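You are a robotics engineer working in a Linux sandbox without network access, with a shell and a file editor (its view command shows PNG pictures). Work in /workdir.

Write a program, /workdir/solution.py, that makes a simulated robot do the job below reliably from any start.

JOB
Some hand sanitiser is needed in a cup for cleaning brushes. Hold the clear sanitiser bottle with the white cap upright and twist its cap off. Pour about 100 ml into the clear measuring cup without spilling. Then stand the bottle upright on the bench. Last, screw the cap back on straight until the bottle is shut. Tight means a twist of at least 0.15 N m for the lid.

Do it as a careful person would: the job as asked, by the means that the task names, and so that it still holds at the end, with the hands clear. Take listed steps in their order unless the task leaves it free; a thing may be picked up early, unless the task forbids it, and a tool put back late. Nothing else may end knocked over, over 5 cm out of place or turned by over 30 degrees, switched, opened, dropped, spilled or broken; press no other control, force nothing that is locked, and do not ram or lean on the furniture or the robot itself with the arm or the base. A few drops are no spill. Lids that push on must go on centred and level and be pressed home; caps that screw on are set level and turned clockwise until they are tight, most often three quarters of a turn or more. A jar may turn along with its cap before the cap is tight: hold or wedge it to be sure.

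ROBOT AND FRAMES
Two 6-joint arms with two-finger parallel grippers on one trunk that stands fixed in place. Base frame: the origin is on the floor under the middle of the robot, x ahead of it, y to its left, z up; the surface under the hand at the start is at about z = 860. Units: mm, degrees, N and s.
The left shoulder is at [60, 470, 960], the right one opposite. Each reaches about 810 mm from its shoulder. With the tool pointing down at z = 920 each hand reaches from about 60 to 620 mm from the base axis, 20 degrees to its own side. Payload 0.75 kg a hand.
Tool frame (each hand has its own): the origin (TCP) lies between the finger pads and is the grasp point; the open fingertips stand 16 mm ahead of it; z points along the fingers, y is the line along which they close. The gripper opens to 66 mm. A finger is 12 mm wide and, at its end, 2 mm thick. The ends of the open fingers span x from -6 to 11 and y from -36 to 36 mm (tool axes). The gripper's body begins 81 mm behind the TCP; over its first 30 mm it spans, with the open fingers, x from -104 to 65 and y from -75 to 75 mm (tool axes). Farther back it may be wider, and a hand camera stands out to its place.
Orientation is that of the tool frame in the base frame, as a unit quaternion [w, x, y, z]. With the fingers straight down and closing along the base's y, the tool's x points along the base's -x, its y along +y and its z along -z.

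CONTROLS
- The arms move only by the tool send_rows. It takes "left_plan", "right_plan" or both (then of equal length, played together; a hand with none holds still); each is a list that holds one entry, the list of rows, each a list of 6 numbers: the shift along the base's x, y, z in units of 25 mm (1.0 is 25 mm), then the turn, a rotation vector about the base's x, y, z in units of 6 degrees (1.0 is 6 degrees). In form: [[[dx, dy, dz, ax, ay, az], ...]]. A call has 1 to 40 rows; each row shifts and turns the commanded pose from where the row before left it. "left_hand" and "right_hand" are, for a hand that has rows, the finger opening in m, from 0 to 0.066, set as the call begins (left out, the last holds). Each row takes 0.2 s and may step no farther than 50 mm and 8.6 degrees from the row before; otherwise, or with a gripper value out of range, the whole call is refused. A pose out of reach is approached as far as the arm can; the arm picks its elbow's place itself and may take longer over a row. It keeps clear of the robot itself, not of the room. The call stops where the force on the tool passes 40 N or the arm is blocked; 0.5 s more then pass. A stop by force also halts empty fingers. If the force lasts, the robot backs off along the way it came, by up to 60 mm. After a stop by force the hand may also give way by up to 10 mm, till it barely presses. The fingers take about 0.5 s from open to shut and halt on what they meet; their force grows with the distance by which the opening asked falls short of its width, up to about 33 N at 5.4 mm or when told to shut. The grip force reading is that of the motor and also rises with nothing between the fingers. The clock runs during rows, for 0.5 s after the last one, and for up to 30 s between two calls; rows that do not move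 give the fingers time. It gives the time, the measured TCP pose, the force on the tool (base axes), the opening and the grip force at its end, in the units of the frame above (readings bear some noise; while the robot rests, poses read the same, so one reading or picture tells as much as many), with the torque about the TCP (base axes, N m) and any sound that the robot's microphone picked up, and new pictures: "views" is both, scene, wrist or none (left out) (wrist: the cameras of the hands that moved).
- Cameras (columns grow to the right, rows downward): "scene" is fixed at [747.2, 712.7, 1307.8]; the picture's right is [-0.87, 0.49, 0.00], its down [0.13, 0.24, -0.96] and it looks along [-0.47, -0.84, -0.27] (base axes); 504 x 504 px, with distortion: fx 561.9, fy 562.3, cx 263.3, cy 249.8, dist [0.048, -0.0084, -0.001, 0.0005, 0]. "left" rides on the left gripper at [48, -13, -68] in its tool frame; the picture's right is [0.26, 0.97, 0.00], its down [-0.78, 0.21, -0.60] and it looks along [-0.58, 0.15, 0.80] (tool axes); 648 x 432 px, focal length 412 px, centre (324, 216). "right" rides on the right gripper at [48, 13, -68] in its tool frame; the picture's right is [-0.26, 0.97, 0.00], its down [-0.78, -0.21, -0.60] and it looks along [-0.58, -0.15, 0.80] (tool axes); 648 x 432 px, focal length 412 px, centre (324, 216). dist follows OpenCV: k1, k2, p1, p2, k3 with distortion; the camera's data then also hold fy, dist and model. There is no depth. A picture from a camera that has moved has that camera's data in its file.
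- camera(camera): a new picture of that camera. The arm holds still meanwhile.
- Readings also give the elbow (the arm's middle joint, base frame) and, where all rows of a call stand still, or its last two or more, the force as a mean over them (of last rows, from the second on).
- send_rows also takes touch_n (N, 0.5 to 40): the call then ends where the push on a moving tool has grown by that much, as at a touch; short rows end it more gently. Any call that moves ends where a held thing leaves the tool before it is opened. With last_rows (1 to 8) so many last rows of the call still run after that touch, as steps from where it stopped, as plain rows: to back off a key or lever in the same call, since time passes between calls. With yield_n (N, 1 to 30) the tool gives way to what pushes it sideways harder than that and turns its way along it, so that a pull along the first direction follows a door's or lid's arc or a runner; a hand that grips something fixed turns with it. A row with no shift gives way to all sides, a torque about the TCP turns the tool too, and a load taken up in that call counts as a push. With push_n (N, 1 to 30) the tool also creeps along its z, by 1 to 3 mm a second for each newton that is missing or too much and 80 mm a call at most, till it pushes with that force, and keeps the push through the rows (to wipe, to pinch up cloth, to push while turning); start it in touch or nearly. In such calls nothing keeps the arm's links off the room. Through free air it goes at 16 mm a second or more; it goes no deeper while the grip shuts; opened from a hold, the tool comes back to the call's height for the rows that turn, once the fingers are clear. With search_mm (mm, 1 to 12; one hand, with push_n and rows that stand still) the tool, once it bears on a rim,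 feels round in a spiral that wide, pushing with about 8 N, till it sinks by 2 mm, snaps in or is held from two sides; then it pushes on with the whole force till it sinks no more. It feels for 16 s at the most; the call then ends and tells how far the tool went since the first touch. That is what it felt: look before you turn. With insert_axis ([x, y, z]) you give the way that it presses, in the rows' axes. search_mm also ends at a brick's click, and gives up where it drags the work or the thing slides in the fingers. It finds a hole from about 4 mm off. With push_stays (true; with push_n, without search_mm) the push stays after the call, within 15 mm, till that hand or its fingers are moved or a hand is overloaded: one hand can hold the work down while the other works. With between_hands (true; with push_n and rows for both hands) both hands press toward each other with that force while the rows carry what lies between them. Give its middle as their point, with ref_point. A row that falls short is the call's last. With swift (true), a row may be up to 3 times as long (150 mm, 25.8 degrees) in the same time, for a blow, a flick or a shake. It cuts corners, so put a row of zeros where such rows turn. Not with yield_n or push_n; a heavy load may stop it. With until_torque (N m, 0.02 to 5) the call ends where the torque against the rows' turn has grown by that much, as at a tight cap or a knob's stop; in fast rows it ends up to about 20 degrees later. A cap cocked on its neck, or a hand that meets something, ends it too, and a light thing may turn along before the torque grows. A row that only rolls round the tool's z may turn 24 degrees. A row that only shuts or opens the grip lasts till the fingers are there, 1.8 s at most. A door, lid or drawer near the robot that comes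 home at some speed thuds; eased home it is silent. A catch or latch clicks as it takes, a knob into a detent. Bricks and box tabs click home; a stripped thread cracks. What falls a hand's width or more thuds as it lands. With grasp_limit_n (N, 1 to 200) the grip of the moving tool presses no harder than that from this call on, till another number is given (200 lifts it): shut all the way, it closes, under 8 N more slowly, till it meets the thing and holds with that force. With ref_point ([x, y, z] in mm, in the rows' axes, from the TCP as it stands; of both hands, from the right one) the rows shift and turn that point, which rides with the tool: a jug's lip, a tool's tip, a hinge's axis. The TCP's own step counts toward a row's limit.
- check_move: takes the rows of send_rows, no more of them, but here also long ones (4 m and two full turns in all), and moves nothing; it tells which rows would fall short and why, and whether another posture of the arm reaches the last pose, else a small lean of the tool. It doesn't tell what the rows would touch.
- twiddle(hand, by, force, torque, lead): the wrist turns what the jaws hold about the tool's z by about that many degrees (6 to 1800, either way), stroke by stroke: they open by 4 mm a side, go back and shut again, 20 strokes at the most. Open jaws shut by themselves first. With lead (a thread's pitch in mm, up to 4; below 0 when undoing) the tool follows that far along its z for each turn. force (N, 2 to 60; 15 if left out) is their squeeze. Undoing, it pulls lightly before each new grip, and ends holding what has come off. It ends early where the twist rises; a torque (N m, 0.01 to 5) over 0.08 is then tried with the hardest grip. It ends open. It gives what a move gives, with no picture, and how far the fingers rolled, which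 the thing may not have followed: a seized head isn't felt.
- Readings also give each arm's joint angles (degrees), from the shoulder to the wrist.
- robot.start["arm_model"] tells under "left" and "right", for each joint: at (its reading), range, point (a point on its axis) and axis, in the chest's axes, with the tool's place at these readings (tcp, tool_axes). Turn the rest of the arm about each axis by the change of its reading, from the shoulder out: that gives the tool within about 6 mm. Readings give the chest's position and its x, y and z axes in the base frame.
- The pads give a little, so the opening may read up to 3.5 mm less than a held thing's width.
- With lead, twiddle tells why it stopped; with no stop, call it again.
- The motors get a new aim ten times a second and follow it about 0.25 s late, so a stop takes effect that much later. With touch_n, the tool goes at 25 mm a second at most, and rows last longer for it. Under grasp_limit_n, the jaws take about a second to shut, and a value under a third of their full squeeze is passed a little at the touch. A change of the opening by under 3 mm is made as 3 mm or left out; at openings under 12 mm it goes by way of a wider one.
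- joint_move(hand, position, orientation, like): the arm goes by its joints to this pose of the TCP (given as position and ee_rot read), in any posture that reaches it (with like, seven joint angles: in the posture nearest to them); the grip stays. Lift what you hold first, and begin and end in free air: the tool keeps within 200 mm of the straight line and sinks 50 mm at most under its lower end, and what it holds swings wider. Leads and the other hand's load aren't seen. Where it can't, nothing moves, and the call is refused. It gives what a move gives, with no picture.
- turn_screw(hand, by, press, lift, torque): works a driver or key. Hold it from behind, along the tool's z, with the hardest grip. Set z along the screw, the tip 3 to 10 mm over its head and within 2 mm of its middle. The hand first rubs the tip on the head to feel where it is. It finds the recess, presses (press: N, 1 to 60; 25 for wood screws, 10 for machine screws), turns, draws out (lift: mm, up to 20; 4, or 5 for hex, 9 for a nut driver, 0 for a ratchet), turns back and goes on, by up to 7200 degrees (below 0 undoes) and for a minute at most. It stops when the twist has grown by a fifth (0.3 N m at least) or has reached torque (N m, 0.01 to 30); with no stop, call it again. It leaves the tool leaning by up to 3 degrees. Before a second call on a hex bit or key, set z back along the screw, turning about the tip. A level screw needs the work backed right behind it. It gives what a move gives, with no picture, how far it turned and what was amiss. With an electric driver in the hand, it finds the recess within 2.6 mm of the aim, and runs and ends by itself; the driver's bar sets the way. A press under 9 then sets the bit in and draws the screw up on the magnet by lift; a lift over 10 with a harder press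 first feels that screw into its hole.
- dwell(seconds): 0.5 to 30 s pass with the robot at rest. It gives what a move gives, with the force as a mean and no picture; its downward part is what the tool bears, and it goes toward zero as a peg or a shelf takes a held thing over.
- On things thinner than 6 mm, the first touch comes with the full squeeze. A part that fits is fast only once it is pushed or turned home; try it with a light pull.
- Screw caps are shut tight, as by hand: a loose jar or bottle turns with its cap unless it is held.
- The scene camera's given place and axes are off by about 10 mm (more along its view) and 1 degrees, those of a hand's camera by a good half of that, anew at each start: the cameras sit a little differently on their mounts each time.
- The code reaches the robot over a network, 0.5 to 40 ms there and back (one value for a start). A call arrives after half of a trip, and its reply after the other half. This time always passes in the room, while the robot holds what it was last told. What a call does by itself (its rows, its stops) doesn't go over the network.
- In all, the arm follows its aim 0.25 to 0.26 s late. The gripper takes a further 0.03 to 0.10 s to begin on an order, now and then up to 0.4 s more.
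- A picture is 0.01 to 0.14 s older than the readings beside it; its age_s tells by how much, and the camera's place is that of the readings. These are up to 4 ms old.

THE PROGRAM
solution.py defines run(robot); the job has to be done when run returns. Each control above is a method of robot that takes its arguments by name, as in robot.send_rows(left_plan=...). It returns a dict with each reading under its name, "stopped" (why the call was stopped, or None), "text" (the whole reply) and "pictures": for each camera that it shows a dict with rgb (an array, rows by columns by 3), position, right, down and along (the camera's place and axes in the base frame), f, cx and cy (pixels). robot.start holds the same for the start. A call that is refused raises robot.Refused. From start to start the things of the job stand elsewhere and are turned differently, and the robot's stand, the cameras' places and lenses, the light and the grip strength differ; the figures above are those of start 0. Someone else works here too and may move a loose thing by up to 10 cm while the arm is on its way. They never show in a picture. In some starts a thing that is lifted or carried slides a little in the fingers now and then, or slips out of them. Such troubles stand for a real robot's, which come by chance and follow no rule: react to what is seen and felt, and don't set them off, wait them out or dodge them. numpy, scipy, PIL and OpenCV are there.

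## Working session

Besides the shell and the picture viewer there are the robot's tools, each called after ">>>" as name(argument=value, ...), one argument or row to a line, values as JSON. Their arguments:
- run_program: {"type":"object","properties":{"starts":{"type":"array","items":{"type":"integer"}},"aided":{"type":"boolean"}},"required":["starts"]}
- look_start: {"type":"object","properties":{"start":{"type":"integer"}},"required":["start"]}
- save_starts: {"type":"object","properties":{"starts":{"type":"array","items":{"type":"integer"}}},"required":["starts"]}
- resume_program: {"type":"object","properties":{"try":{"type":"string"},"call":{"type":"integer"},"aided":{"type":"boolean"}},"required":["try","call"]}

Start 0 reads:
t: 0.0
left_position: [300.9, 187.7, 1161.8]
left_ee_rot: [-0.004, 0.001, 1.0, 0.004]
left_wrist_force: [0.4, 0.2, 0.5]
left_wrist_torque: [-0.02, -0.04, 0.03]
left_finger_gap: 66.0
left_finger_force: 0.0
left_joint angles: [49.5, 6.8, 0.0, 61.6, 0.0, 112.3, 49.4]
left_elbow: [121.0, 398.1, 1251.0]
right_position: [270.9, -103.6, 1160.9]
right_ee_rot: [-0.003, -0.002, 1.0, -0.006]
right_wrist_force: [0.2, -0.6, -0.9]
right_wrist_torque: [0.05, -0.03, 0.0]
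right_finger_gap: 66.0
right_finger_force: 0.1
right_joint angles: [60.1, 20.3, 0.0, 41.9, 0.0, 118.6, 59.9]
right_elbow: [139.9, -330.9, 1221.2]
chest position: [0.1, 0.0, 959.8]
chest axes: [[1.0, 0.0004, 0.0], [-0.0004, 1.0, 0.0], [0.0, 0.0, 1.0]]
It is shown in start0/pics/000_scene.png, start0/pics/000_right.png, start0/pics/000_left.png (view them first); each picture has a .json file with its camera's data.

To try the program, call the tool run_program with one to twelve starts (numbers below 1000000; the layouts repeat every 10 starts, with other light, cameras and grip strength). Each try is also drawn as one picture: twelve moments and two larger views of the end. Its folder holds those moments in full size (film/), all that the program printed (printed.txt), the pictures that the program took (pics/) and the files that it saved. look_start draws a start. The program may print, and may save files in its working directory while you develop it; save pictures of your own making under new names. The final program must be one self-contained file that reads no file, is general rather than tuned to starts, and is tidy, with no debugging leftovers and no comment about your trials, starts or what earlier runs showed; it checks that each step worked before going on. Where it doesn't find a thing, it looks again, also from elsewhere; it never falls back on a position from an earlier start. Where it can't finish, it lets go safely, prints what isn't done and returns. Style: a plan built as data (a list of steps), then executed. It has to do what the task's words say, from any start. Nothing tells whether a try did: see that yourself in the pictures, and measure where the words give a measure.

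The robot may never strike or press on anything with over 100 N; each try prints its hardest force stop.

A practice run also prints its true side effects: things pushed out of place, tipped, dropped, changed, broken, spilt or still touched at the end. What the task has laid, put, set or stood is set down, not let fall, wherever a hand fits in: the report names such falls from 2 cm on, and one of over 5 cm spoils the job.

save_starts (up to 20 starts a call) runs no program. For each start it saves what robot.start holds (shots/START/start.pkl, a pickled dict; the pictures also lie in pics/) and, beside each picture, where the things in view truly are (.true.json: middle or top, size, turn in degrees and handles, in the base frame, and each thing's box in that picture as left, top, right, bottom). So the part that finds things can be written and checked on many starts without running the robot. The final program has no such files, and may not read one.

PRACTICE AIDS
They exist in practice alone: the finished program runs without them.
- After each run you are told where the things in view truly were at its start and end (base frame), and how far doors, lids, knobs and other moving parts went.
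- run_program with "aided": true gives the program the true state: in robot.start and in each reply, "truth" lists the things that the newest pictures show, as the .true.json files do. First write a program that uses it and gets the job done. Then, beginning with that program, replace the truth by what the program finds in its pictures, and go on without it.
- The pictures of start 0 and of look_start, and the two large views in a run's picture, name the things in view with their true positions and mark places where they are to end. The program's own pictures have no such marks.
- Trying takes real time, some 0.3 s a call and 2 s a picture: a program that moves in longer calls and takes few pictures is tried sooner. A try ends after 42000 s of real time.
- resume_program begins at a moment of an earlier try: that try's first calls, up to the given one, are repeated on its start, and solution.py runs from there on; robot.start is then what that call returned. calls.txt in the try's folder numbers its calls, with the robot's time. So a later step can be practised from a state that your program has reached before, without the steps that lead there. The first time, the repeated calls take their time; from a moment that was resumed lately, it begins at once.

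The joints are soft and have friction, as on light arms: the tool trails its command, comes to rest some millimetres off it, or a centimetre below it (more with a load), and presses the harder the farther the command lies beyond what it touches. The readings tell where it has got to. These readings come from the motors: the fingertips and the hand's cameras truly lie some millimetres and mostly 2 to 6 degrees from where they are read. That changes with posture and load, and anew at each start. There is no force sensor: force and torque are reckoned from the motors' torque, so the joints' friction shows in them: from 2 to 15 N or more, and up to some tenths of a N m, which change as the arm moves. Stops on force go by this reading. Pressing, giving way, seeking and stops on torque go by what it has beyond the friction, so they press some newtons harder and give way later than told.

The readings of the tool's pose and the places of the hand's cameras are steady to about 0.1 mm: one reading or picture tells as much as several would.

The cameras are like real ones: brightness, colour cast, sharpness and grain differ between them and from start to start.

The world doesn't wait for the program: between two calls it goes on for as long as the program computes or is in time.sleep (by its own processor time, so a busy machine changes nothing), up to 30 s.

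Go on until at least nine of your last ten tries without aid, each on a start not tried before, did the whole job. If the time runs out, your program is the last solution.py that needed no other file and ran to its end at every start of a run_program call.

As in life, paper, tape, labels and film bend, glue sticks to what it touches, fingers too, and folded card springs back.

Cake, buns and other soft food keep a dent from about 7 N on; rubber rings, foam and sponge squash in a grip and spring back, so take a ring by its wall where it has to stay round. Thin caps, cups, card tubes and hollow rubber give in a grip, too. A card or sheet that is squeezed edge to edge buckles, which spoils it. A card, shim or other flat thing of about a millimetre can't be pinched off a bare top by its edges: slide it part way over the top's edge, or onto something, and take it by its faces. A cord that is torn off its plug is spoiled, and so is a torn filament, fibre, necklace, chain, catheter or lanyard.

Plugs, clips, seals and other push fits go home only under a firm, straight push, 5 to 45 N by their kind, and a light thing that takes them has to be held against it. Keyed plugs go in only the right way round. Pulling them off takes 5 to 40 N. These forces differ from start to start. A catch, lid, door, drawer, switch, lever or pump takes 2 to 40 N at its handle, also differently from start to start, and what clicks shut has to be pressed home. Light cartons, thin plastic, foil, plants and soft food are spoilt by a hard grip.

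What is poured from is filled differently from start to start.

```bash
cd /workdir; ls -laR . | head -50; cat start0/pics/*.json; nproc; free -g; python3 -c "import cv2, scipy, numpy; print(cv2.__version__, scipy.__version__, numpy.__version__)"; python3 --version; pip list 2>/dev/null
```

```text
.:
total 16
drwxr-xr-x  4 agent agent 4096 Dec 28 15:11 .
drwxr-xr-x 22 root  root  4096 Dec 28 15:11 ..
drwxr-xr-x  2 agent agent 4096 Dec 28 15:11 pics
drwxr-xr-x  3 agent agent 4096 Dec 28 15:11 start0

./pics:
total 8
drwxr-xr-x 2 agent agent 4096 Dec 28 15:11 .
drwxr-xr-x 4 agent agent 4096 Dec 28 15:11 ..

./start0:
total 12
drwxr-xr-x 3 agent agent 4096 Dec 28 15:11 .
drwxr-xr-x 4 agent agent 4096 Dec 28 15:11 ..
drwxr-xr-x 2 agent agent 4096 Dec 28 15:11 pics

./start0/pics:
total 932
drwxr-xr-x 2 agent agent   4096 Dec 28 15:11 .
drwxr-xr-x 3 agent agent   4096 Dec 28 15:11 ..
-rw-r--r-- 1 agent agent    196 Jan  1  1970 000_left.json
-rw-r--r-- 1 agent agent 277011 Jan  1  1970 000_left.png
-rw-r--r-- 1 agent agent    198 Jan  1  1970 000_right.json
-rw-r--r-- 1 agent agent 364465 Jan  1  1970 000_right.png
-rw-r--r-- 1 agent agent    273 Jan  1  1970 000_scene.json
-rw-r--r-- 1 agent agent 286978 Jan  1  1970 000_scene.png
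{"position": [253.8, 174.7, 1229.9], "right": [-0.2562, 0.9666, 0.0092], "down": [0.7802, 0.2011, 0.5923], "along": [0.5707, 0.1589, -0.8057], "f": 412.0, "cx": 324.0, "cy": 216.0, "age_s": 0.116}{"position": [223.1, -90.0, 1228.5], "right": [0.2516, 0.9678, -0.0146], "down": [0.7809, -0.1941, 0.5938], "along": [0.5718, -0.1608, -0.8045], "f": 412.0, "cx": 324.0, "cy": 216.0, "age_s": 0.134}{"position": [747.2, 712.7, 1307.8], "right": [-0.8704, 0.4924, 0.0], "down": [0.1342, 0.2373, -0.9621], "along": [-0.4737, -0.8374, -0.2726], "f": 561.9, "cx": 263.3, "cy": 249.8, "fy": 562.3, "dist": [0.048, -0.0084, -0.001, 0.0005, 0], "model": "radial", "age_s": 0.138}2
               total        used        free      shared  buff/cache   available
Mem:               3           0           3           0           0           3
Swap:              0           0           0
4.12.0 1.16.1 2.3.5
Python 3.13.15
```

View /workdir/start0/pics/000_scene.png

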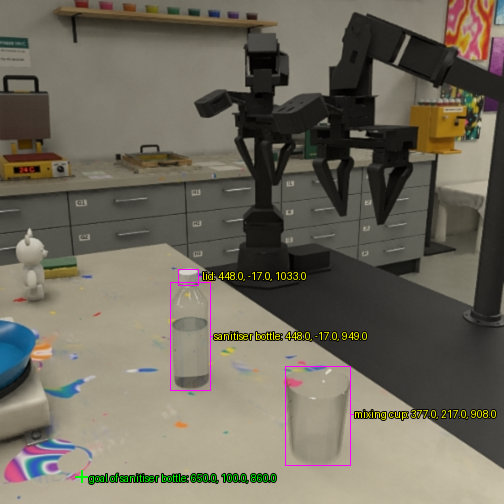

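View /workdir/start0/pics/000_right.png

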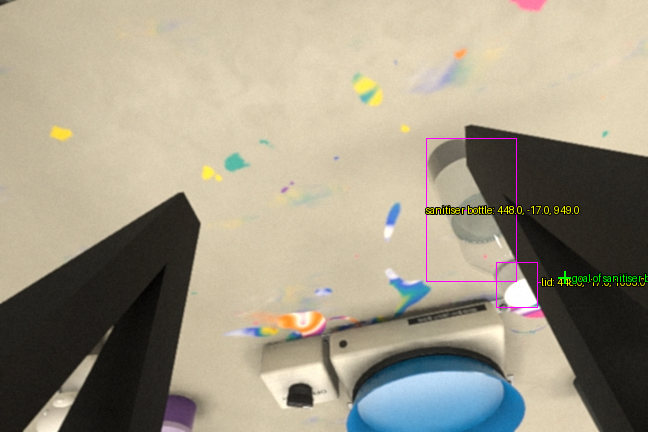

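View /workdir/start0/pics/000_left.png

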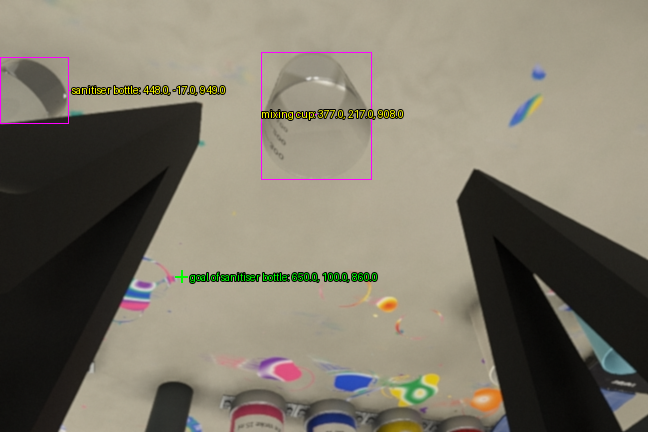

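>>> save_starts(
  starts=[0,1,2,3,4,5,6,7,8,9,10,11,12,13,14,15,16,17,18,19],
)

```text
shots/0: start.pkl, pics/000_scene.true.json, pics/000_right.true.json, pics/000_left.true.json
shots/1: start.pkl, pics/000_scene.true.json, pics/000_right.true.json, pics/000_left.true.json
shots/2: start.pkl, pics/000_scene.true.json, pics/000_right.true.json, pics/000_left.true.json
shots/3: start.pkl, pics/000_scene.true.json, pics/000_right.true.json, pics/000_left.true.json
shots/4: start.pkl, pics/000_scene.true.json, pics/000_right.true.json, pics/000_left.true.json
shots/5: start.pkl, pics/000_scene.true.json, pics/000_right.true.json, pics/000_left.true.json
shots/6: start.pkl, pics/000_scene.true.json, pics/000_right.true.json, pics/000_left.true.json
shots/7: start.pkl, pics/000_scene.true.json, pics/000_right.true.json, pics/000_left.true.json
shots/8: start.pkl, pics/000_scene.true.json, pics/000_right.true.json, pics/000_left.true.json
shots/9: start.pkl, pics/000_scene.true.json, pics/000_right.true.json, pics/000_left.true.json
shots/10: start.pkl, pics/000_scene.true.json, pics/000_right.true.json, pics/000_left.true.json
shots/11: start.pkl, pics/000_scene.true.json, pics/000_right.true.json, pics/000_left.true.json
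shots/12: start.pkl, pics/000_scene.true.json, pics/000_right.true.json, pics/000_left.true.json
shots/13: start.pkl, pics/000_scene.true.json, pics/000_right.true.json, pics/000_left.true.json
shots/14: start.pkl, pics/000_scene.true.json, pics/000_right.true.json, pics/000_left.true.json
shots/15: start.pkl, pics/000_scene.true.json, pics/000_right.true.json, pics/000_left.true.json
shots/16: start.pkl, pics/000_scene.true.json, pics/000_right.true.json, pics/000_left.true.json
shots/17: start.pkl, pics/000_scene.true.json, pics/000_right.true.json, pics/000_left.true.json
shots/18: start.pkl, pics/000_scene.true.json, pics/000_right.true.json, pics/000_left.true.json
shots/19: start.pkl, pics/000_scene.true.json, pics/000_right.true.json, pics/000_left.true.json
```

```bash
cd /workdir; ls shots/0 shots/0/pics; cat shots/0/pics/000_scene.true.json; echo; python3 -c "
import pickle, pprint
d=pickle.load(open('shots/0/start.pkl','rb'))
for k,v in d.items():
    if k=='pictures':
        for c,p in v.items(): print(c,{a:(b if a!='rgb' else b.shape) for a,b in p.items()})
    else: print(k, repr(v))
"
```

```text
shots/0:
pics
start.pkl

shots/0/pics:
000_left.json
000_left.png
000_left.true.json
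000_right.json
000_right.png
000_right.true.json
000_scene.json
000_scene.png
000_scene.true.json
{"time_s": 0.0, "things": [{"name": "sanitiser bottle", "centre": [448.0, -17.0, 949.0], "size": [56.0, 56.0, 178.0], "yaw": -29.0, "tilt": 0, "foot_top_z": [860.0, 1038.0], "box": [170, 282, 210, 390]}, {"name": "mixing cup", "centre": [377.0, 217.0, 908.0], "size": [80.0, 78.0, 95.0], "yaw": 45.0, "tilt": 0, "foot_top_z": [860.0, 955.0], "box": [285, 366, 350, 465]}, {"name": "pouring bench", "top": [650.0, 100.0, 860.0], "size": [1760.0, 860.0], "yaw": -90.0}, {"name": "lid", "centre": [448.0, -17.0, 1033.0], "size": [28.0, 28.0, 16.0], "yaw": -29.0, "tilt": 0, "foot_top_z": [1025.0, 1041.0], "box": [178, 269, 198, 285]}]}
stopped None
text 't: 0.0\nleft_position: [300.9, 187.7, 1161.8]\nleft_ee_rot: [-0.004, 0.001, 1.0, 0.004]\nleft_wrist_force: [0.4, 0.2, 0.5]\nleft_wrist_torque: [-0.02, -0.04, 0.03]\nleft_finger_gap: 66.0\nleft_finger_force: 0.0\nleft_joint angles: [49.5, 6.8, 0.0, 61.6, 0.0, 112.3, 49.4]\nleft_elbow: [121.0, 398.1, 1251.0]\nright_position: [270.9, -103.6, 1160.9]\nright_ee_rot: [-0.003, -0.002, 1.0, -0.006]\nright_wrist_force: [0.2, -0.6, -0.9]\nright_wrist_torque: [0.05, -0.03, 0.0]\nright_finger_gap: 66.0\nright_finger_force: 0.1\nright_joint angles: [60.1, 20.3, 0.0, 41.9, 0.0, 118.6, 59.9]\nright_elbow: [139.9, -330.9, 1221.2]\nchest position: [0.1, 0.0, 959.8]\nchest axes: [[1.0, 0.0004, 0.0], [-0.0004, 1.0, 0.0], [0.0, 0.0, 1.0]]'
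t 0.0
left_position [300.9, 187.7, 1161.8]
left_ee_rot [-0.004, 0.001, 1.0, 0.004]
left_wrist_force [0.4, 0.2, 0.5]
left_wrist_torque [-0.02, -0.04, 0.03]
left_finger_gap 66.0
left_finger_force 0.0
left_joint angles [49.5, 6.8, 0.0, 61.6, 0.0, 112.3, 49.4]
left_elbow [121.0, 398.1, 1251.0]
right_position [270.9, -103.6, 1160.9]
right_ee_rot [-0.003, -0.002, 1.0, -0.006]
right_wrist_force [0.2, -0.6, -0.9]
right_wrist_torque [0.05, -0.03, 0.0]
right_finger_gap 66.0
right_finger_force 0.1
right_joint angles [60.1, 20.3, 0.0, 41.9, 0.0, 118.6, 59.9]
right_elbow [139.9, -330.9, 1221.2]
chest position [0.1, 0.0, 959.8]
chest axes [[1.0, 0.0004, 0.0], [-0.0004, 1.0, 0.0], [0.0, 0.0, 1.0]]
scene {'position': array([ 747.2,  712.7, 1307.8]), 'right': array([-0.8704,  0.4924,  0.    ]), 'down': array([ 0.1342,  0.2373, -0.9621]), 'along': array([-0.4737, -0.8374, -0.2726]), 'f': 561.9, 'cx': 263.3, 'cy': 249.8, 'fy': 562.3, 'dist': array([ 0.048 , -0.0084, -0.001 ,  0.0005,  0.    ]), 'model': 'radial', 'age_s': 0.138, 'rgb': (504, 504, 3)}
right {'position': array([ 223.1,  -90. , 1228.5]), 'right': array([ 0.2516,  0.9678, -0.0146]), 'down': array([ 0.7809, -0.1941,  0.5938]), 'along': array([ 0.5718, -0.1608, -0.8045]), 'f': 412.0, 'cx': 324.0, 'cy': 216.0, 'age_s': 0.134, 'rgb': (432, 648, 3)}
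left {'position': array([ 253.8,  174.7, 1229.9]), 'right': array([-0.2562,  0.9666,  0.0092]), 'down': array([0.7802, 0.2011, 0.5923]), 'along': array([ 0.5707,  0.1589, -0.8057]), 'f': 412.0, 'cx': 324.0, 'cy': 216.0, 'age_s': 0.116, 'rgb': (432, 648, 3)}
arm_model {'left': {'at': [49.52, 6.78, 0.0, 61.56, 0.03, 112.3, 49.41], 'range': [[-175.0, 175.0], [-104.0, 70.0], [0.0, 0.0], [2.0, 178.0], [-175.0, 175.0], [-105.0, 126.0], [-175.0, 175.0]], 'point': [[60.0, 470.0, -48.0], [60.0, 470.0, 0.0], [60.0, 470.0, 0.0], [121.4, 398.1, 290.9], [242.0, 256.7, 364.7], [302.4, 186.0, 401.6], [301.6, 186.9, 296.8]], 'axis': [[0.0, 0.0, -1.0], [0.7607, 0.6492, 0.0], [0.0, 0.0, 0.0], [0.7607, 0.6492, 0.0], [-0.6033, 0.707, -0.369], [0.7608, 0.649, -0.0004], [0.0076, -0.0082, 0.9999]], 'slides': [False, False, False, False, False, False, False], 'tcp': [300.9, 187.6, 201.8], 'tool_axes': [[-1.0, 0.0013, 0.0068], [0.0014, 1.0, 0.0082], [-0.0068, 0.0082, -0.9999]]}, 'right': {'at': [60.05, 20.3, 0.0, 41.92, 0.02, 118.59, 59.86], 'range': [[-175.0, 175.0], [-104.0, 70.0], [0.0, 0.0], [2.0, 178.0], [-175.0, 175.0], [-105.0, 126.0], [-175.0, 175.0]], 'point': [[60.0, -470.0, -48.1], [60.0, -470.0, 0.0], [60.0, -470.0, 0.0], [139.8, -331.4, 260.7], [228.2, -178.1, 353.9], [272.3, -101.4, 400.5], [271.6, -102.7, 295.8]], 'axis': [[0.0, 0.0, 1.0], [-0.8665, 0.4992, 0.0], [0.0, 0.0, 0.0], [-0.8665, 0.4992, 0.0], [0.4417, 0.7666, 0.4661], [-0.8666, 0.4991, 0.0003], [-0.0073, -0.0121, -0.9999]], 'slides': [False, False, False, False, False, False, False], 'tcp': [271.0, -103.9, 200.8], 'tool_axes': [[-1.0, -0.0026, 0.0065], [-0.0027, 0.9999, -0.0121], [-0.0065, -0.0121, -0.9999]]}}
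```

```bash
cd /workdir; python3 -c "
import json,pickle
for s in range(20):
    t=json.load(open(f'shots/{s}/pics/000_scene.true.json'))
    d=pickle.load(open(f'shots/{s}/start.pkl','rb'))
    print(s, t)
    print('   ',d['left_position'],d['right_position'],d['pictures']['scene']['position'],d['pictures']['scene']['along'],d['pictures']['scene']['f'])
"
```

```text
0 {'time_s': 0.0, 'things': [{'name': 'sanitiser bottle', 'centre': [448.0, -17.0, 949.0], 'size': [56.0, 56.0, 178.0], 'yaw': -29.0, 'tilt': 0, 'foot_top_z': [860.0, 1038.0], 'box': [170, 282, 210, 390]}, {'name': 'mixing cup', 'centre': [377.0, 217.0, 908.0], 'size': [80.0, 78.0, 95.0], 'yaw': 45.0, 'tilt': 0, 'foot_top_z': [860.0, 955.0], 'box': [285, 366, 350, 465]}, {'name': 'pouring bench', 'top': [650.0, 100.0, 860.0], 'size': [1760.0, 860.0], 'yaw': -90.0}, {'name': 'lid', 'centre': [448.0, -17.0, 1033.0], 'size': [28.0, 28.0, 16.0], 'yaw': -29.0, 'tilt': 0, 'foot_top_z': [1025.0, 1041.0], 'box': [178, 269, 198, 285]}]}
    [300.9, 187.7, 1161.8] [270.9, -103.6, 1160.9] [ 747.2  712.7 1307.8] [-0.4737 -0.8374 -0.2726] 561.9
1 {'time_s': 0.0, 'things': [{'name': 'sanitiser bottle', 'centre': [553.0, -86.0, 949.0], 'size': [56.0, 56.0, 178.0], 'yaw': 78.0, 'tilt': 0, 'foot_top_z': [860.0, 1038.0], 'box': [216, 282, 256, 396]}, {'name': 'mixing cup', 'centre': [563.0, 51.0, 908.0], 'size': [80.0, 78.0, 95.0], 'yaw': 9.0, 'tilt': 0, 'foot_top_z': [860.0, 955.0], 'box': [194, 361, 261, 460]}, {'name': 'pouring bench', 'top': [700.0, 150.0, 860.0], 'size': [1760.0, 860.0], 'yaw': -90.0}, {'name': 'lid', 'centre': [553.0, -86.0, 1033.0], 'size': [28.0, 28.0, 16.0], 'yaw': 78.0, 'tilt': 0, 'foot_top_z': [1025.0, 1041.0], 'box': [225, 267, 245, 285]}]}
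    [278.2, 84.1, 1161.4] [254.0, -139.1, 1161.9] [ 540.4  712.2 1317.5] [-0.0563 -0.9548 -0.2919] 606.0
2 {'time_s': 0.0, 'things': [{'name': 'sanitiser bottle', 'centre': [489.0, -224.0, 949.0], 'size': [56.0, 56.0, 178.0], 'yaw': -110.0, 'tilt': 0, 'foot_top_z': [860.0, 1038.0], 'box': [152, 342, 183, 407]}, {'name': 'mixing cup', 'centre': [459.0, 133.0, 908.0], 'size': [80.0, 78.0, 95.0], 'yaw': -71.0, 'tilt': 0, 'foot_top_z': [860.0, 955.0], 'box': [280, 296, 313, 344]}, {'name': 'pouring bench', 'top': [700.0, 200.0, 860.0], 'size': [1760.0, 860.0], 'yaw': -90.0}, {'name': 'lid', 'centre': [489.0, -224.0, 1033.0], 'size': [28.0, 28.0, 16.0], 'yaw': -110.0, 'tilt': 0, 'foot_top_z': [1025.0, 1041.0], 'box': [157, 332, 171, 346]}]}
    [277.8, 85.2, 1160.5] [300.1, -188.5, 1161.8] [1578.8 -624.5 1969.6] [-0.7233  0.4232 -0.5457] 693.8
3 {'time_s': 0.0, 'things': [{'name': 'sanitiser bottle', 'centre': [350.0, -19.0, 949.0], 'size': [56.0, 56.0, 178.0], 'yaw': -78.0, 'tilt': 0, 'foot_top_z': [860.0, 1038.0], 'box': [173, 301, 210, 407]}, {'name': 'mixing cup', 'centre': [310.0, 263.0, 908.0], 'size': [80.0, 78.0, 95.0], 'yaw': 20.0, 'tilt': 0, 'foot_top_z': [860.0, 955.0], 'box': [281, 306, 323, 365]}, {'name': 'pouring bench', 'top': [700.0, 150.0, 860.0], 'size': [1760.0, 860.0], 'yaw': -90.0}, {'name': 'lid', 'centre': [350.0, -19.0, 1033.0], 'size': [28.0, 28.0, 16.0], 'yaw': -78.0, 'tilt': 0, 'foot_top_z': [1025.0, 1041.0], 'box': [182, 289, 200, 302]}, {'name': 'mixing cup', 'centre': [518.0, 420.0, 908.0], 'size': [80.0, 78.0, 95.0], 'yaw': 90.0, 'tilt': 0, 'foot_top_z': [860.0, 955.0], 'box': [422, 312, 467, 374]}]}
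    [310.8, 169.8, 1161.3] [276.6, -88.9, 1160.7] [1244.3 -631.4 1272.1] [-0.7504  0.6439 -0.1491] 693.8
4 {'time_s': 0.0, 'things': [{'name': 'sanitiser bottle', 'centre': [369.0, -111.0, 949.0], 'size': [56.0, 56.0, 178.0], 'yaw': 83.0, 'tilt': 0, 'foot_top_z': [860.0, 1038.0], 'box': [192, 269, 220, 351]}, {'name': 'mixing cup', 'centre': [524.0, -2.0, 908.0], 'size': [80.0, 78.0, 95.0], 'yaw': -13.0, 'tilt': 0, 'foot_top_z': [860.0, 955.0], 'box': [122, 324, 171, 394]}, {'name': 'pouring bench', 'top': [650.0, 100.0, 860.0], 'size': [1760.0, 860.0], 'yaw': -90.0}, {'name': 'lid', 'centre': [369.0, -111.0, 1033.0], 'size': [28.0, 28.0, 16.0], 'yaw': 83.0, 'tilt': 0, 'foot_top_z': [1025.0, 1041.0], 'box': [198, 259, 213, 271]}, {'name': 'mixing cup', 'centre': [540.0, 398.0, 908.0], 'size': [80.0, 78.0, 95.0], 'yaw': 90.0, 'tilt': 0, 'foot_top_z': [860.0, 955.0], 'box': [210, 434, 287, 515]}, {'name': 'mixing cup', 'centre': [600.0, 278.0, 908.0], 'size': [80.0, 78.0, 95.0], 'yaw': 90.0, 'tilt': 0, 'foot_top_z': [860.0, 955.0], 'box': [120, 401, 190, 509]}]}
    [300.4, 470.1, 1158.9] [303.1, -183.8, 1161.4] [ 761.2  838.4 1283.2] [-0.4861 -0.8502 -0.2022] 534.1
5 {'time_s': 0.0, 'things': [{'name': 'sanitiser bottle', 'centre': [362.0, -104.0, 949.0], 'size': [56.0, 56.0, 178.0], 'yaw': 109.0, 'tilt': 0, 'foot_top_z': [860.0, 1038.0], 'box': [155, 256, 199, 369]}, {'name': 'mixing cup', 'centre': [391.0, 157.0, 908.0], 'size': [80.0, 78.0, 95.0], 'yaw': -154.0, 'tilt': 0, 'foot_top_z': [860.0, 955.0], 'box': [322, 326, 387, 422]}, {'name': 'pouring bench', 'top': [650.0, 100.0, 860.0], 'size': [1760.0, 860.0], 'yaw': -90.0}, {'name': 'lid', 'centre': [362.0, -104.0, 1033.0], 'size': [28.0, 28.0, 16.0], 'yaw': 109.0, 'tilt': 0, 'foot_top_z': [1025.0, 1041.0], 'box': [163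, 241, 184, 259]}, {'name': 'mixing cup', 'centre': [434.0, 370.0, 908.0], 'size': [80.0, 78.0, 95.0], 'yaw': 90.0, 'tilt': 0, 'foot_top_z': [860.0, 955.0], 'box': [501, 373, 530, 486]}]}
    [272.8, 99.8, 1160.9] [309.0, -173.2, 1161.8] [1059.4  282.4 1330.9] [-0.881  -0.3113 -0.3563] 608.9
6 {'time_s': 0.0, 'things': [{'name': 'sanitiser bottle', 'centre': [446.0, 4.0, 949.0], 'size': [56.0, 56.0, 178.0], 'yaw': -161.0, 'tilt': 0, 'foot_top_z': [860.0, 1038.0], 'box': [183, 295, 228, 426]}, {'name': 'mixing cup', 'centre': [593.0, 183.0, 908.0], 'size': [80.0, 78.0, 95.0], 'yaw': 158.0, 'tilt': 0, 'foot_top_z': [860.0, 955.0], 'box': [264, 412, 351, 515]}, {'name': 'pouring bench', 'top': [650.0, 200.0, 860.0], 'size': [1760.0, 860.0], 'yaw': -90.0}, {'name': 'lid', 'centre': [446.0, 4.0, 1033.0], 'size': [28.0, 28.0, 16.0], 'yaw': -161.0, 'tilt': 0, 'foot_top_z': [1025.0, 1041.0], 'box': [195, 278, 218, 297]}]}
    [309.4, 173.0, 1161.5] [277.5, -85.5, 1161.2] [1096.3  328.9 1247.2] [-0.915  -0.3383 -0.2198] 600.6
7 {'time_s': 0.0, 'things': [{'name': 'sanitiser bottle', 'centre': [552.0, -94.0, 949.0], 'size': [56.0, 56.0, 178.0], 'yaw': -135.0, 'tilt': 0, 'foot_top_z': [860.0, 1038.0], 'box': [269, 296, 297, 373]}, {'name': 'mixing cup', 'centre': [443.0, -57.0, 908.0], 'size': [80.0, 78.0, 95.0], 'yaw': 36.0, 'tilt': 0, 'foot_top_z': [860.0, 955.0], 'box': [224, 305, 261, 357]}, {'name': 'pouring bench', 'top': [700.0, 150.0, 860.0], 'size': [1760.0, 860.0], 'yaw': -90.0}, {'name': 'lid', 'centre': [552.0, -94.0, 1033.0], 'size': [28.0, 28.0, 16.0], 'yaw': -135.0, 'tilt': 0, 'foot_top_z': [1025.0, 1041.0], 'box': [277, 286, 290, 297]}]}
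    [265.2, 117.9, 1161.2] [306.9, -176.8, 1161.4] [ 1027.4 -1327.8  1544.5] [-0.3691  0.8822 -0.2924] 693.8
8 {'time_s': 0.0, 'things': [{'name': 'sanitiser bottle', 'centre': [417.0, 29.0, 949.0], 'size': [56.0, 56.0, 178.0], 'yaw': 51.0, 'tilt': 0, 'foot_top_z': [860.0, 1038.0], 'box': [300, 295, 325, 369]}, {'name': 'mixing cup', 'centre': [481.0, 225.0, 908.0], 'size': [80.0, 78.0, 95.0], 'yaw': 2.0, 'tilt': 0, 'foot_top_z': [860.0, 955.0], 'box': [357, 302, 389, 347]}, {'name': 'pouring bench', 'top': [700.0, 150.0, 860.0], 'size': [1760.0, 860.0], 'yaw': -90.0}, {'name': 'lid', 'centre': [417.0, 29.0, 1033.0], 'size': [28.0, 28.0, 16.0], 'yaw': 51.0, 'tilt': 0, 'foot_top_z': [1025.0, 1041.0], 'box': [306, 286, 319, 297]}, {'name': 'cat figure', 'centre': [646.0, -469.0, 934.0], 'size': [92.0, 60.0, 148.0], 'yaw': -104.0, 'tilt': 0, 'foot_top_z': [860.0, 1008.0], 'box': [242, 454, 301, 514]}, {'name': 'sponge', 'centre': [580.0, -610.0, 876.0], 'corners': [[531.0, -632.0, 877.0], [619.0, -647.0, 889.0], [629.0, -588.0, 863.0], [541.0, -573.0, 863.0]], 'top_z': 892.0}]}
    [310.1, 173.1, 1161.1] [300.6, -469.8, 1158.9] [ 860.3 -783.9 1309.9] [-0.5608  0.8049 -0.1939] 439.0
9 {'time_s': 0.0, 'things': [{'name': 'sanitiser bottle', 'centre': [388.0, -99.0, 949.0], 'size': [56.0, 56.0, 178.0], 'yaw': -83.0, 'tilt': 0, 'foot_top_z': [860.0, 1038.0], 'box': [228, 272, 262, 370]}, {'name': 'mixing cup', 'centre': [430.0, 154.0, 908.0], 'size': [80.0, 78.0, 95.0], 'yaw': 111.0, 'tilt': 0, 'foot_top_z': [860.0, 955.0], 'box': [203, 371, 269, 470]}, {'name': 'pouring bench', 'top': [650.0, 100.0, 860.0], 'size': [1760.0, 860.0], 'yaw': -90.0}, {'name': 'lid', 'centre': [388.0, -99.0, 1033.0], 'size': [28.0, 28.0, 16.0], 'yaw': -83.0, 'tilt': 0, 'foot_top_z': [1025.0, 1041.0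], 'box': [237, 260, 254, 274]}, {'name': 'mixing cup', 'centre': [490.0, 370.0, 908.0], 'size': [80.0, 78.0, 95.0], 'yaw': 90.0, 'tilt': 0, 'foot_top_z': [860.0, 955.0], 'box': [145, 485, 240, 515]}]}
    [274.1, 96.1, 1161.6] [259.1, -131.1, 1161.7] [ 500.8  764.6 1277.6] [-0.1301 -0.9612 -0.2432] 556.7
10 {'time_s': 0.0, 'things': [{'name': 'sanitiser bottle', 'centre': [448.0, -17.0, 949.0], 'size': [56.0, 56.0, 178.0], 'yaw': -29.0, 'tilt': 0, 'foot_top_z': [860.0, 1038.0], 'box': [183, 288, 222, 393]}, {'name': 'mixing cup', 'centre': [377.0, 217.0, 908.0], 'size': [80.0, 78.0, 95.0], 'yaw': 45.0, 'tilt': 0, 'foot_top_z': [860.0, 955.0], 'box': [284, 378, 351, 480]}, {'name': 'pouring bench', 'top': [650.0, 100.0, 860.0], 'size': [1760.0, 860.0], 'yaw': -90.0}, {'name': 'lid', 'centre': [448.0, -17.0, 1033.0], 'size': [28.0, 28.0, 16.0], 'yaw': -29.0, 'tilt': 0, 'foot_top_z': [1025.0, 1041.0], 'box': [192, 274, 211, 291]}]}
    [306.5, 178.9, 1161.9] [276.3, -89.1, 1160.5] [ 673.5  752.9 1311.1] [-0.3771 -0.8826 -0.2806] 543.1
11 {'time_s': 0.0, 'things': [{'name': 'sanitiser bottle', 'centre': [553.0, -86.0, 949.0], 'size': [56.0, 56.0, 178.0], 'yaw': 78.0, 'tilt': 0, 'foot_top_z': [860.0, 1038.0], 'box': [349, 294, 375, 362]}, {'name': 'mixing cup', 'centre': [563.0, 51.0, 908.0], 'size': [80.0, 78.0, 95.0], 'yaw': 9.0, 'tilt': 0, 'foot_top_z': [860.0, 955.0], 'box': [380, 300, 413, 344]}, {'name': 'pouring bench', 'top': [700.0, 150.0, 860.0], 'size': [1760.0, 860.0], 'yaw': -90.0}, {'name': 'lid', 'centre': [553.0, -86.0, 1033.0], 'size': [28.0, 28.0, 16.0], 'yaw': 78.0, 'tilt': 0, 'foot_top_z': [1025.0, 1041.0], 'box': [357, 286, 370, 296]}, {'name': 'sponge', 'centre': [580.0, -610.0, 876.0], 'corners': [[531.0, -632.0, 877.0], [619.0, -647.0, 889.0], [629.0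, -588.0, 863.0], [541.0, -573.0, 863.0]], 'top_z': 892.0, 'box': [175, 432, 232, 487]}]}
    [264.6, 119.7, 1161.7] [254.0, -657.3, 1152.9] [ 1250.5 -1157.7  1541.1] [-0.6485  0.699  -0.3016] 577.5
12 {'time_s': 0.0, 'things': [{'name': 'sanitiser bottle', 'centre': [489.0, -224.0, 949.0], 'size': [56.0, 56.0, 178.0], 'yaw': -110.0, 'tilt': 0, 'foot_top_z': [860.0, 1038.0], 'box': [82, 224, 117, 302]}, {'name': 'mixing cup', 'centre': [459.0, 133.0, 908.0], 'size': [80.0, 78.0, 95.0], 'yaw': -71.0, 'tilt': 0, 'foot_top_z': [860.0, 955.0], 'box': [222, 291, 267, 357]}, {'name': 'pouring bench', 'top': [700.0, 200.0, 860.0], 'size': [1760.0, 860.0], 'yaw': -90.0}, {'name': 'lid', 'centre': [489.0, -224.0, 1033.0], 'size': [28.0, 28.0, 16.0], 'yaw': -110.0, 'tilt': 0, 'foot_top_z': [1025.0, 1041.0], 'box': [87, 213, 102, 226]}, {'name': 'mixing cup', 'centre': [590.0, 426.0, 908.0], 'size': [80.0, 78.0, 95.0], 'yaw': 90.0, 'tilt': 0, 'foot_top_z': [860.0, 955.0], 'box': [319, 385, 377, 470]}]}
    [300.5, 469.9, 1159.6] [263.7, -121.2, 1161.3] [1287.9  814.9 1564.5] [-0.7306 -0.5483 -0.407 ] 692.2
13 {'time_s': 0.0, 'things': [{'name': 'sanitiser bottle', 'centre': [350.0, -19.0, 949.0], 'size': [56.0, 56.0, 178.0], 'yaw': -78.0, 'tilt': 0, 'foot_top_z': [860.0, 1038.0], 'box': [249, 276, 277, 356]}, {'name': 'mixing cup', 'centre': [310.0, 263.0, 908.0], 'size': [80.0, 78.0, 95.0], 'yaw': 20.0, 'tilt': 0, 'foot_top_z': [860.0, 955.0], 'box': [333, 353, 388, 436]}, {'name': 'pouring bench', 'top': [700.0, 150.0, 860.0], 'size': [1760.0, 860.0], 'yaw': -90.0}, {'name': 'lid', 'centre': [350.0, -19.0, 1033.0], 'size': [28.0, 28.0, 16.0], 'yaw': -78.0, 'tilt': 0, 'foot_top_z': [1025.0, 1041.0], 'box': [256, 266, 270, 278]}, {'name': 'mixing cup', 'centre': [518.0, 420.0, 908.0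], 'size': [80.0, 78.0, 95.0], 'yaw': 90.0, 'tilt': 0, 'foot_top_z': [860.0, 955.0], 'box': [234, 447, 318, 514]}, {'name': 'cat figure', 'centre': [646.0, -469.0, 934.0], 'size': [92.0, 60.0, 148.0], 'yaw': -104.0, 'tilt': 0, 'foot_top_z': [860.0, 1008.0], 'box': [89, 251, 113, 307]}, {'name': 'sponge', 'centre': [580.0, -610.0, 876.0], 'corners': [[531.0, -632.0, 877.0], [619.0, -647.0, 889.0], [629.0, -588.0, 863.0], [541.0, -573.0, 863.0]], 'top_z': 892.0, 'box': [108, 275, 141, 291]}]}
    [293.1, 198.6, 1161.7] [300.7, -469.9, 1157.9] [ 659.1  753.9 1245.2] [-0.3693 -0.9084 -0.1962] 420.2
14 {'time_s': 0.0, 'things': [{'name': 'sanitiser bottle', 'centre': [369.0, -111.0, 949.0], 'size': [56.0, 56.0, 178.0], 'yaw': 83.0, 'tilt': 0, 'foot_top_z': [860.0, 1038.0], 'box': [198, 253, 231, 344]}, {'name': 'mixing cup', 'centre': [524.0, -2.0, 908.0], 'size': [80.0, 78.0, 95.0], 'yaw': -13.0, 'tilt': 0, 'foot_top_z': [860.0, 955.0], 'box': [179, 331, 233, 410]}, {'name': 'pouring bench', 'top': [650.0, 100.0, 860.0], 'size': [1760.0, 860.0], 'yaw': -90.0}, {'name': 'lid', 'centre': [369.0, -111.0, 1033.0], 'size': [28.0, 28.0, 16.0], 'yaw': 83.0, 'tilt': 0, 'foot_top_z': [1025.0, 1041.0], 'box': [204, 241, 221, 255]}]}
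    [268.7, 108.8, 1161.2] [304.9, -180.4, 1161.4] [1236.3  596.5 1462.7] [-0.7631 -0.5372 -0.3593] 693.8
15 {'time_s': 0.0, 'things': [{'name': 'sanitiser bottle', 'centre': [362.0, -104.0, 949.0], 'size': [56.0, 56.0, 178.0], 'yaw': 109.0, 'tilt': 0, 'foot_top_z': [860.0, 1038.0], 'box': [189, 328, 234, 456]}, {'name': 'mixing cup', 'centre': [391.0, 157.0, 908.0], 'size': [80.0, 78.0, 95.0], 'yaw': -154.0, 'tilt': 0, 'foot_top_z': [860.0, 955.0], 'box': [282, 315, 329, 382]}, {'name': 'pouring bench', 'top': [650.0, 100.0, 860.0], 'size': [1760.0, 860.0], 'yaw': -90.0}, {'name': 'lid', 'centre': [362.0, -104.0, 1033.0], 'size': [28.0, 28.0, 16.0], 'yaw': 109.0, 'tilt': 0, 'foot_top_z': [1025.0, 1041.0], 'box': [199, 312, 221, 331]}, {'name': 'mixing cup', 'centre': [434.0, 370.0, 908.0], 'size': [80.0, 78.0, 95.0], 'yaw': 90.0, 'tilt': 0, 'foot_top_z': [860.0, 955.0], 'box': [343, 289, 383, 344]}]}
    [264.3, 120.4, 1161.2] [256.0, -136.9, 1161.6] [ 712.5 -639.1 1252. ] [-0.4408  0.8771 -0.1908] 507.7
16 {'time_s': 0.0, 'things': [{'name': 'sanitiser bottle', 'centre': [446.0, 4.0, 949.0], 'size': [56.0, 56.0, 178.0], 'yaw': -161.0, 'tilt': 0, 'foot_top_z': [860.0, 1038.0], 'box': [308, 305, 340, 397]}, {'name': 'mixing cup', 'centre': [593.0, 183.0, 908.0], 'size': [80.0, 78.0, 95.0], 'yaw': 158.0, 'tilt': 0, 'foot_top_z': [860.0, 955.0], 'box': [404, 321, 448, 379]}, {'name': 'lid', 'centre': [446.0, 4.0, 1033.0], 'size': [28.0, 28.0, 16.0], 'yaw': -161.0, 'tilt': 0, 'foot_top_z': [1025.0, 1041.0], 'box': [317, 293, 332, 306]}, {'name': 'sponge', 'centre': [530.0, -560.0, 876.0], 'corners': [[481.0, -582.0, 877.0], [569.0, -597.0, 889.0], [579.0, -538.0, 863.0], [491.0, -523.0, 863.0]], 'top_z': 892.0}, {'name': 'cat figure', 'centre': [596.0, -419.0, 934.0], 'size':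 [92.0, 60.0, 148.0], 'yaw': -104.0, 'tilt': 0, 'foot_top_z': [860.0, 1008.0], 'box': [290, 420, 352, 515]}]}
    [284.3, 212.4, 1162.1] [300.4, -470.1, 1158.5] [ 771.1 -880.8 1254.2] [-0.4556  0.88   -0.1343] 533.8
17 {'time_s': 0.0, 'things': [{'name': 'sanitiser bottle', 'centre': [552.0, -94.0, 949.0], 'size': [56.0, 56.0, 178.0], 'yaw': -135.0, 'tilt': 0, 'foot_top_z': [860.0, 1038.0], 'box': [236, 281, 268, 371]}, {'name': 'mixing cup', 'centre': [443.0, -57.0, 908.0], 'size': [80.0, 78.0, 95.0], 'yaw': 36.0, 'tilt': 0, 'foot_top_z': [860.0, 955.0], 'box': [290, 318, 337, 386]}, {'name': 'pouring bench', 'top': [700.0, 150.0, 860.0], 'size': [1760.0, 860.0], 'yaw': -90.0}, {'name': 'lid', 'centre': [552.0, -94.0, 1033.0], 'size': [28.0, 28.0, 16.0], 'yaw': -135.0, 'tilt': 0, 'foot_top_z': [1025.0, 1041.0], 'box': [243, 270, 259, 284]}]}
    [279.0, 79.7, 1159.6] [306.7, -177.8, 1161.3] [ 451.9 1048.3 1482.1] [ 0.0642 -0.9409 -0.3324] 693.8
18 {'time_s': 0.0, 'things': [{'name': 'sanitiser bottle', 'centre': [417.0, 29.0, 949.0], 'size': [56.0, 56.0, 178.0], 'yaw': 51.0, 'tilt': 0, 'foot_top_z': [860.0, 1038.0], 'box': [295, 288, 320, 359]}, {'name': 'mixing cup', 'centre': [481.0, 225.0, 908.0], 'size': [80.0, 78.0, 95.0], 'yaw': 2.0, 'tilt': 0, 'foot_top_z': [860.0, 955.0], 'box': [357, 298, 390, 343]}, {'name': 'pouring bench', 'top': [700.0, 150.0, 860.0], 'size': [1760.0, 860.0], 'yaw': -90.0}, {'name': 'lid', 'centre': [417.0, 29.0, 1033.0], 'size': [28.0, 28.0, 16.0], 'yaw': 51.0, 'tilt': 0, 'foot_top_z': [1025.0, 1041.0], 'box': [302, 279, 314, 289]}, {'name': 'cat figure', 'centre': [646.0, -469.0, 934.0], 'size': [92.0, 60.0, 148.0], 'yaw': -104.0, 'tilt': 0, 'foot_top_z': [860.0, 1008.0], 'box': [179, 434, 248, 514]}, {'name': 'sponge', 'centre': [580.0,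 -610.0, 876.0], 'corners': [[531.0, -632.0, 877.0], [619.0, -647.0, 889.0], [629.0, -588.0, 863.0], [541.0, -573.0, 863.0]], 'top_z': 892.0}]}
    [254.8, 139.7, 1161.6] [300.6, -469.6, 1158.9] [ 961.9 -721.5 1291.1] [-0.667   0.722  -0.1836] 419.0
19 {'time_s': 0.0, 'things': [{'name': 'sanitiser bottle', 'centre': [388.0, -99.0, 949.0], 'size': [56.0, 56.0, 178.0], 'yaw': -83.0, 'tilt': 0, 'foot_top_z': [860.0, 1038.0], 'box': [157, 293, 203, 417]}, {'name': 'mixing cup', 'centre': [430.0, 154.0, 908.0], 'size': [80.0, 78.0, 95.0], 'yaw': 111.0, 'tilt': 0, 'foot_top_z': [860.0, 955.0], 'box': [266, 392, 344, 511]}, {'name': 'pouring bench', 'top': [650.0, 100.0, 860.0], 'size': [1760.0, 860.0], 'yaw': -90.0}, {'name': 'lid', 'centre': [388.0, -99.0, 1033.0], 'size': [28.0, 28.0, 16.0], 'yaw': -83.0, 'tilt': 0, 'foot_top_z': [1025.0, 1041.0], 'box': [167, 278, 188, 296]}, {'name': 'mixing cup', 'centre': [490.0, 370.0, 908.0], 'size': [80.0, 78.0, 95.0], 'yaw': 90.0, 'tilt': 0, 'foot_top_z': [860.0, 955.0], 'box': [419, 489, 525, 516]}]}
    [269.3, 108.5, 1161.5] [261.0, -127.3, 1161.3] [ 914.5  564.1 1251.2] [-0.6965 -0.6853 -0.2125] 667.8
```

```bash
cd /workdir; mkdir -p view; cat > mont.py <<'EOF'
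import sys, cv2, numpy as np
def mont(files, cols, out, scale=1.0, labels=None):
    ims=[cv2.imread(f) if isinstance(f,str) else f for f in files]
    ims=[cv2.resize(i,None,fx=scale,fy=scale,interpolation=cv2.INTER_AREA if scale<1 else cv2.INTER_CUBIC) for i in ims]
    h=max(i.shape[0] for i in ims); w=max(i.shape[1] for i in ims)
    rows=(len(ims)+cols-1)//cols
    M=np.zeros((rows*h,cols*w,3),np.uint8)
    for k,i in enumerate(ims):
        y,x=(k//cols)*h,(k%cols)*w
        M[y:y+i.shape[0],x:x+i.shape[1]]=i
        lab=labels[k] if labels else (files[k].split('/')[-1] if isinstance(files[k],str) else str(k))
        cv2.putText(M,str(lab),(x+3,y+14),0,0.5,(0,0,255),1)
    cv2.imwrite(out,M)
if __name__=='__main__':
    mont(sys.argv[4:],int(sys.argv[2]),sys.argv[1],float(sys.argv[3]))
EOF
python3 -c "
from mont import mont
mont([f'shots/{s}/pics/000_scene.png' for s in range(12)],4,'view/sc1.png',1.0,list(range(12)))
mont([f'shots/{s}/pics/000_{h}.png' for s in range(6) for h in ('right','left')],4,'view/w1.png',0.75,[f'{s}{h}' for s in range(6) for h in 'rl'])
"
```

```text
(no output)
```

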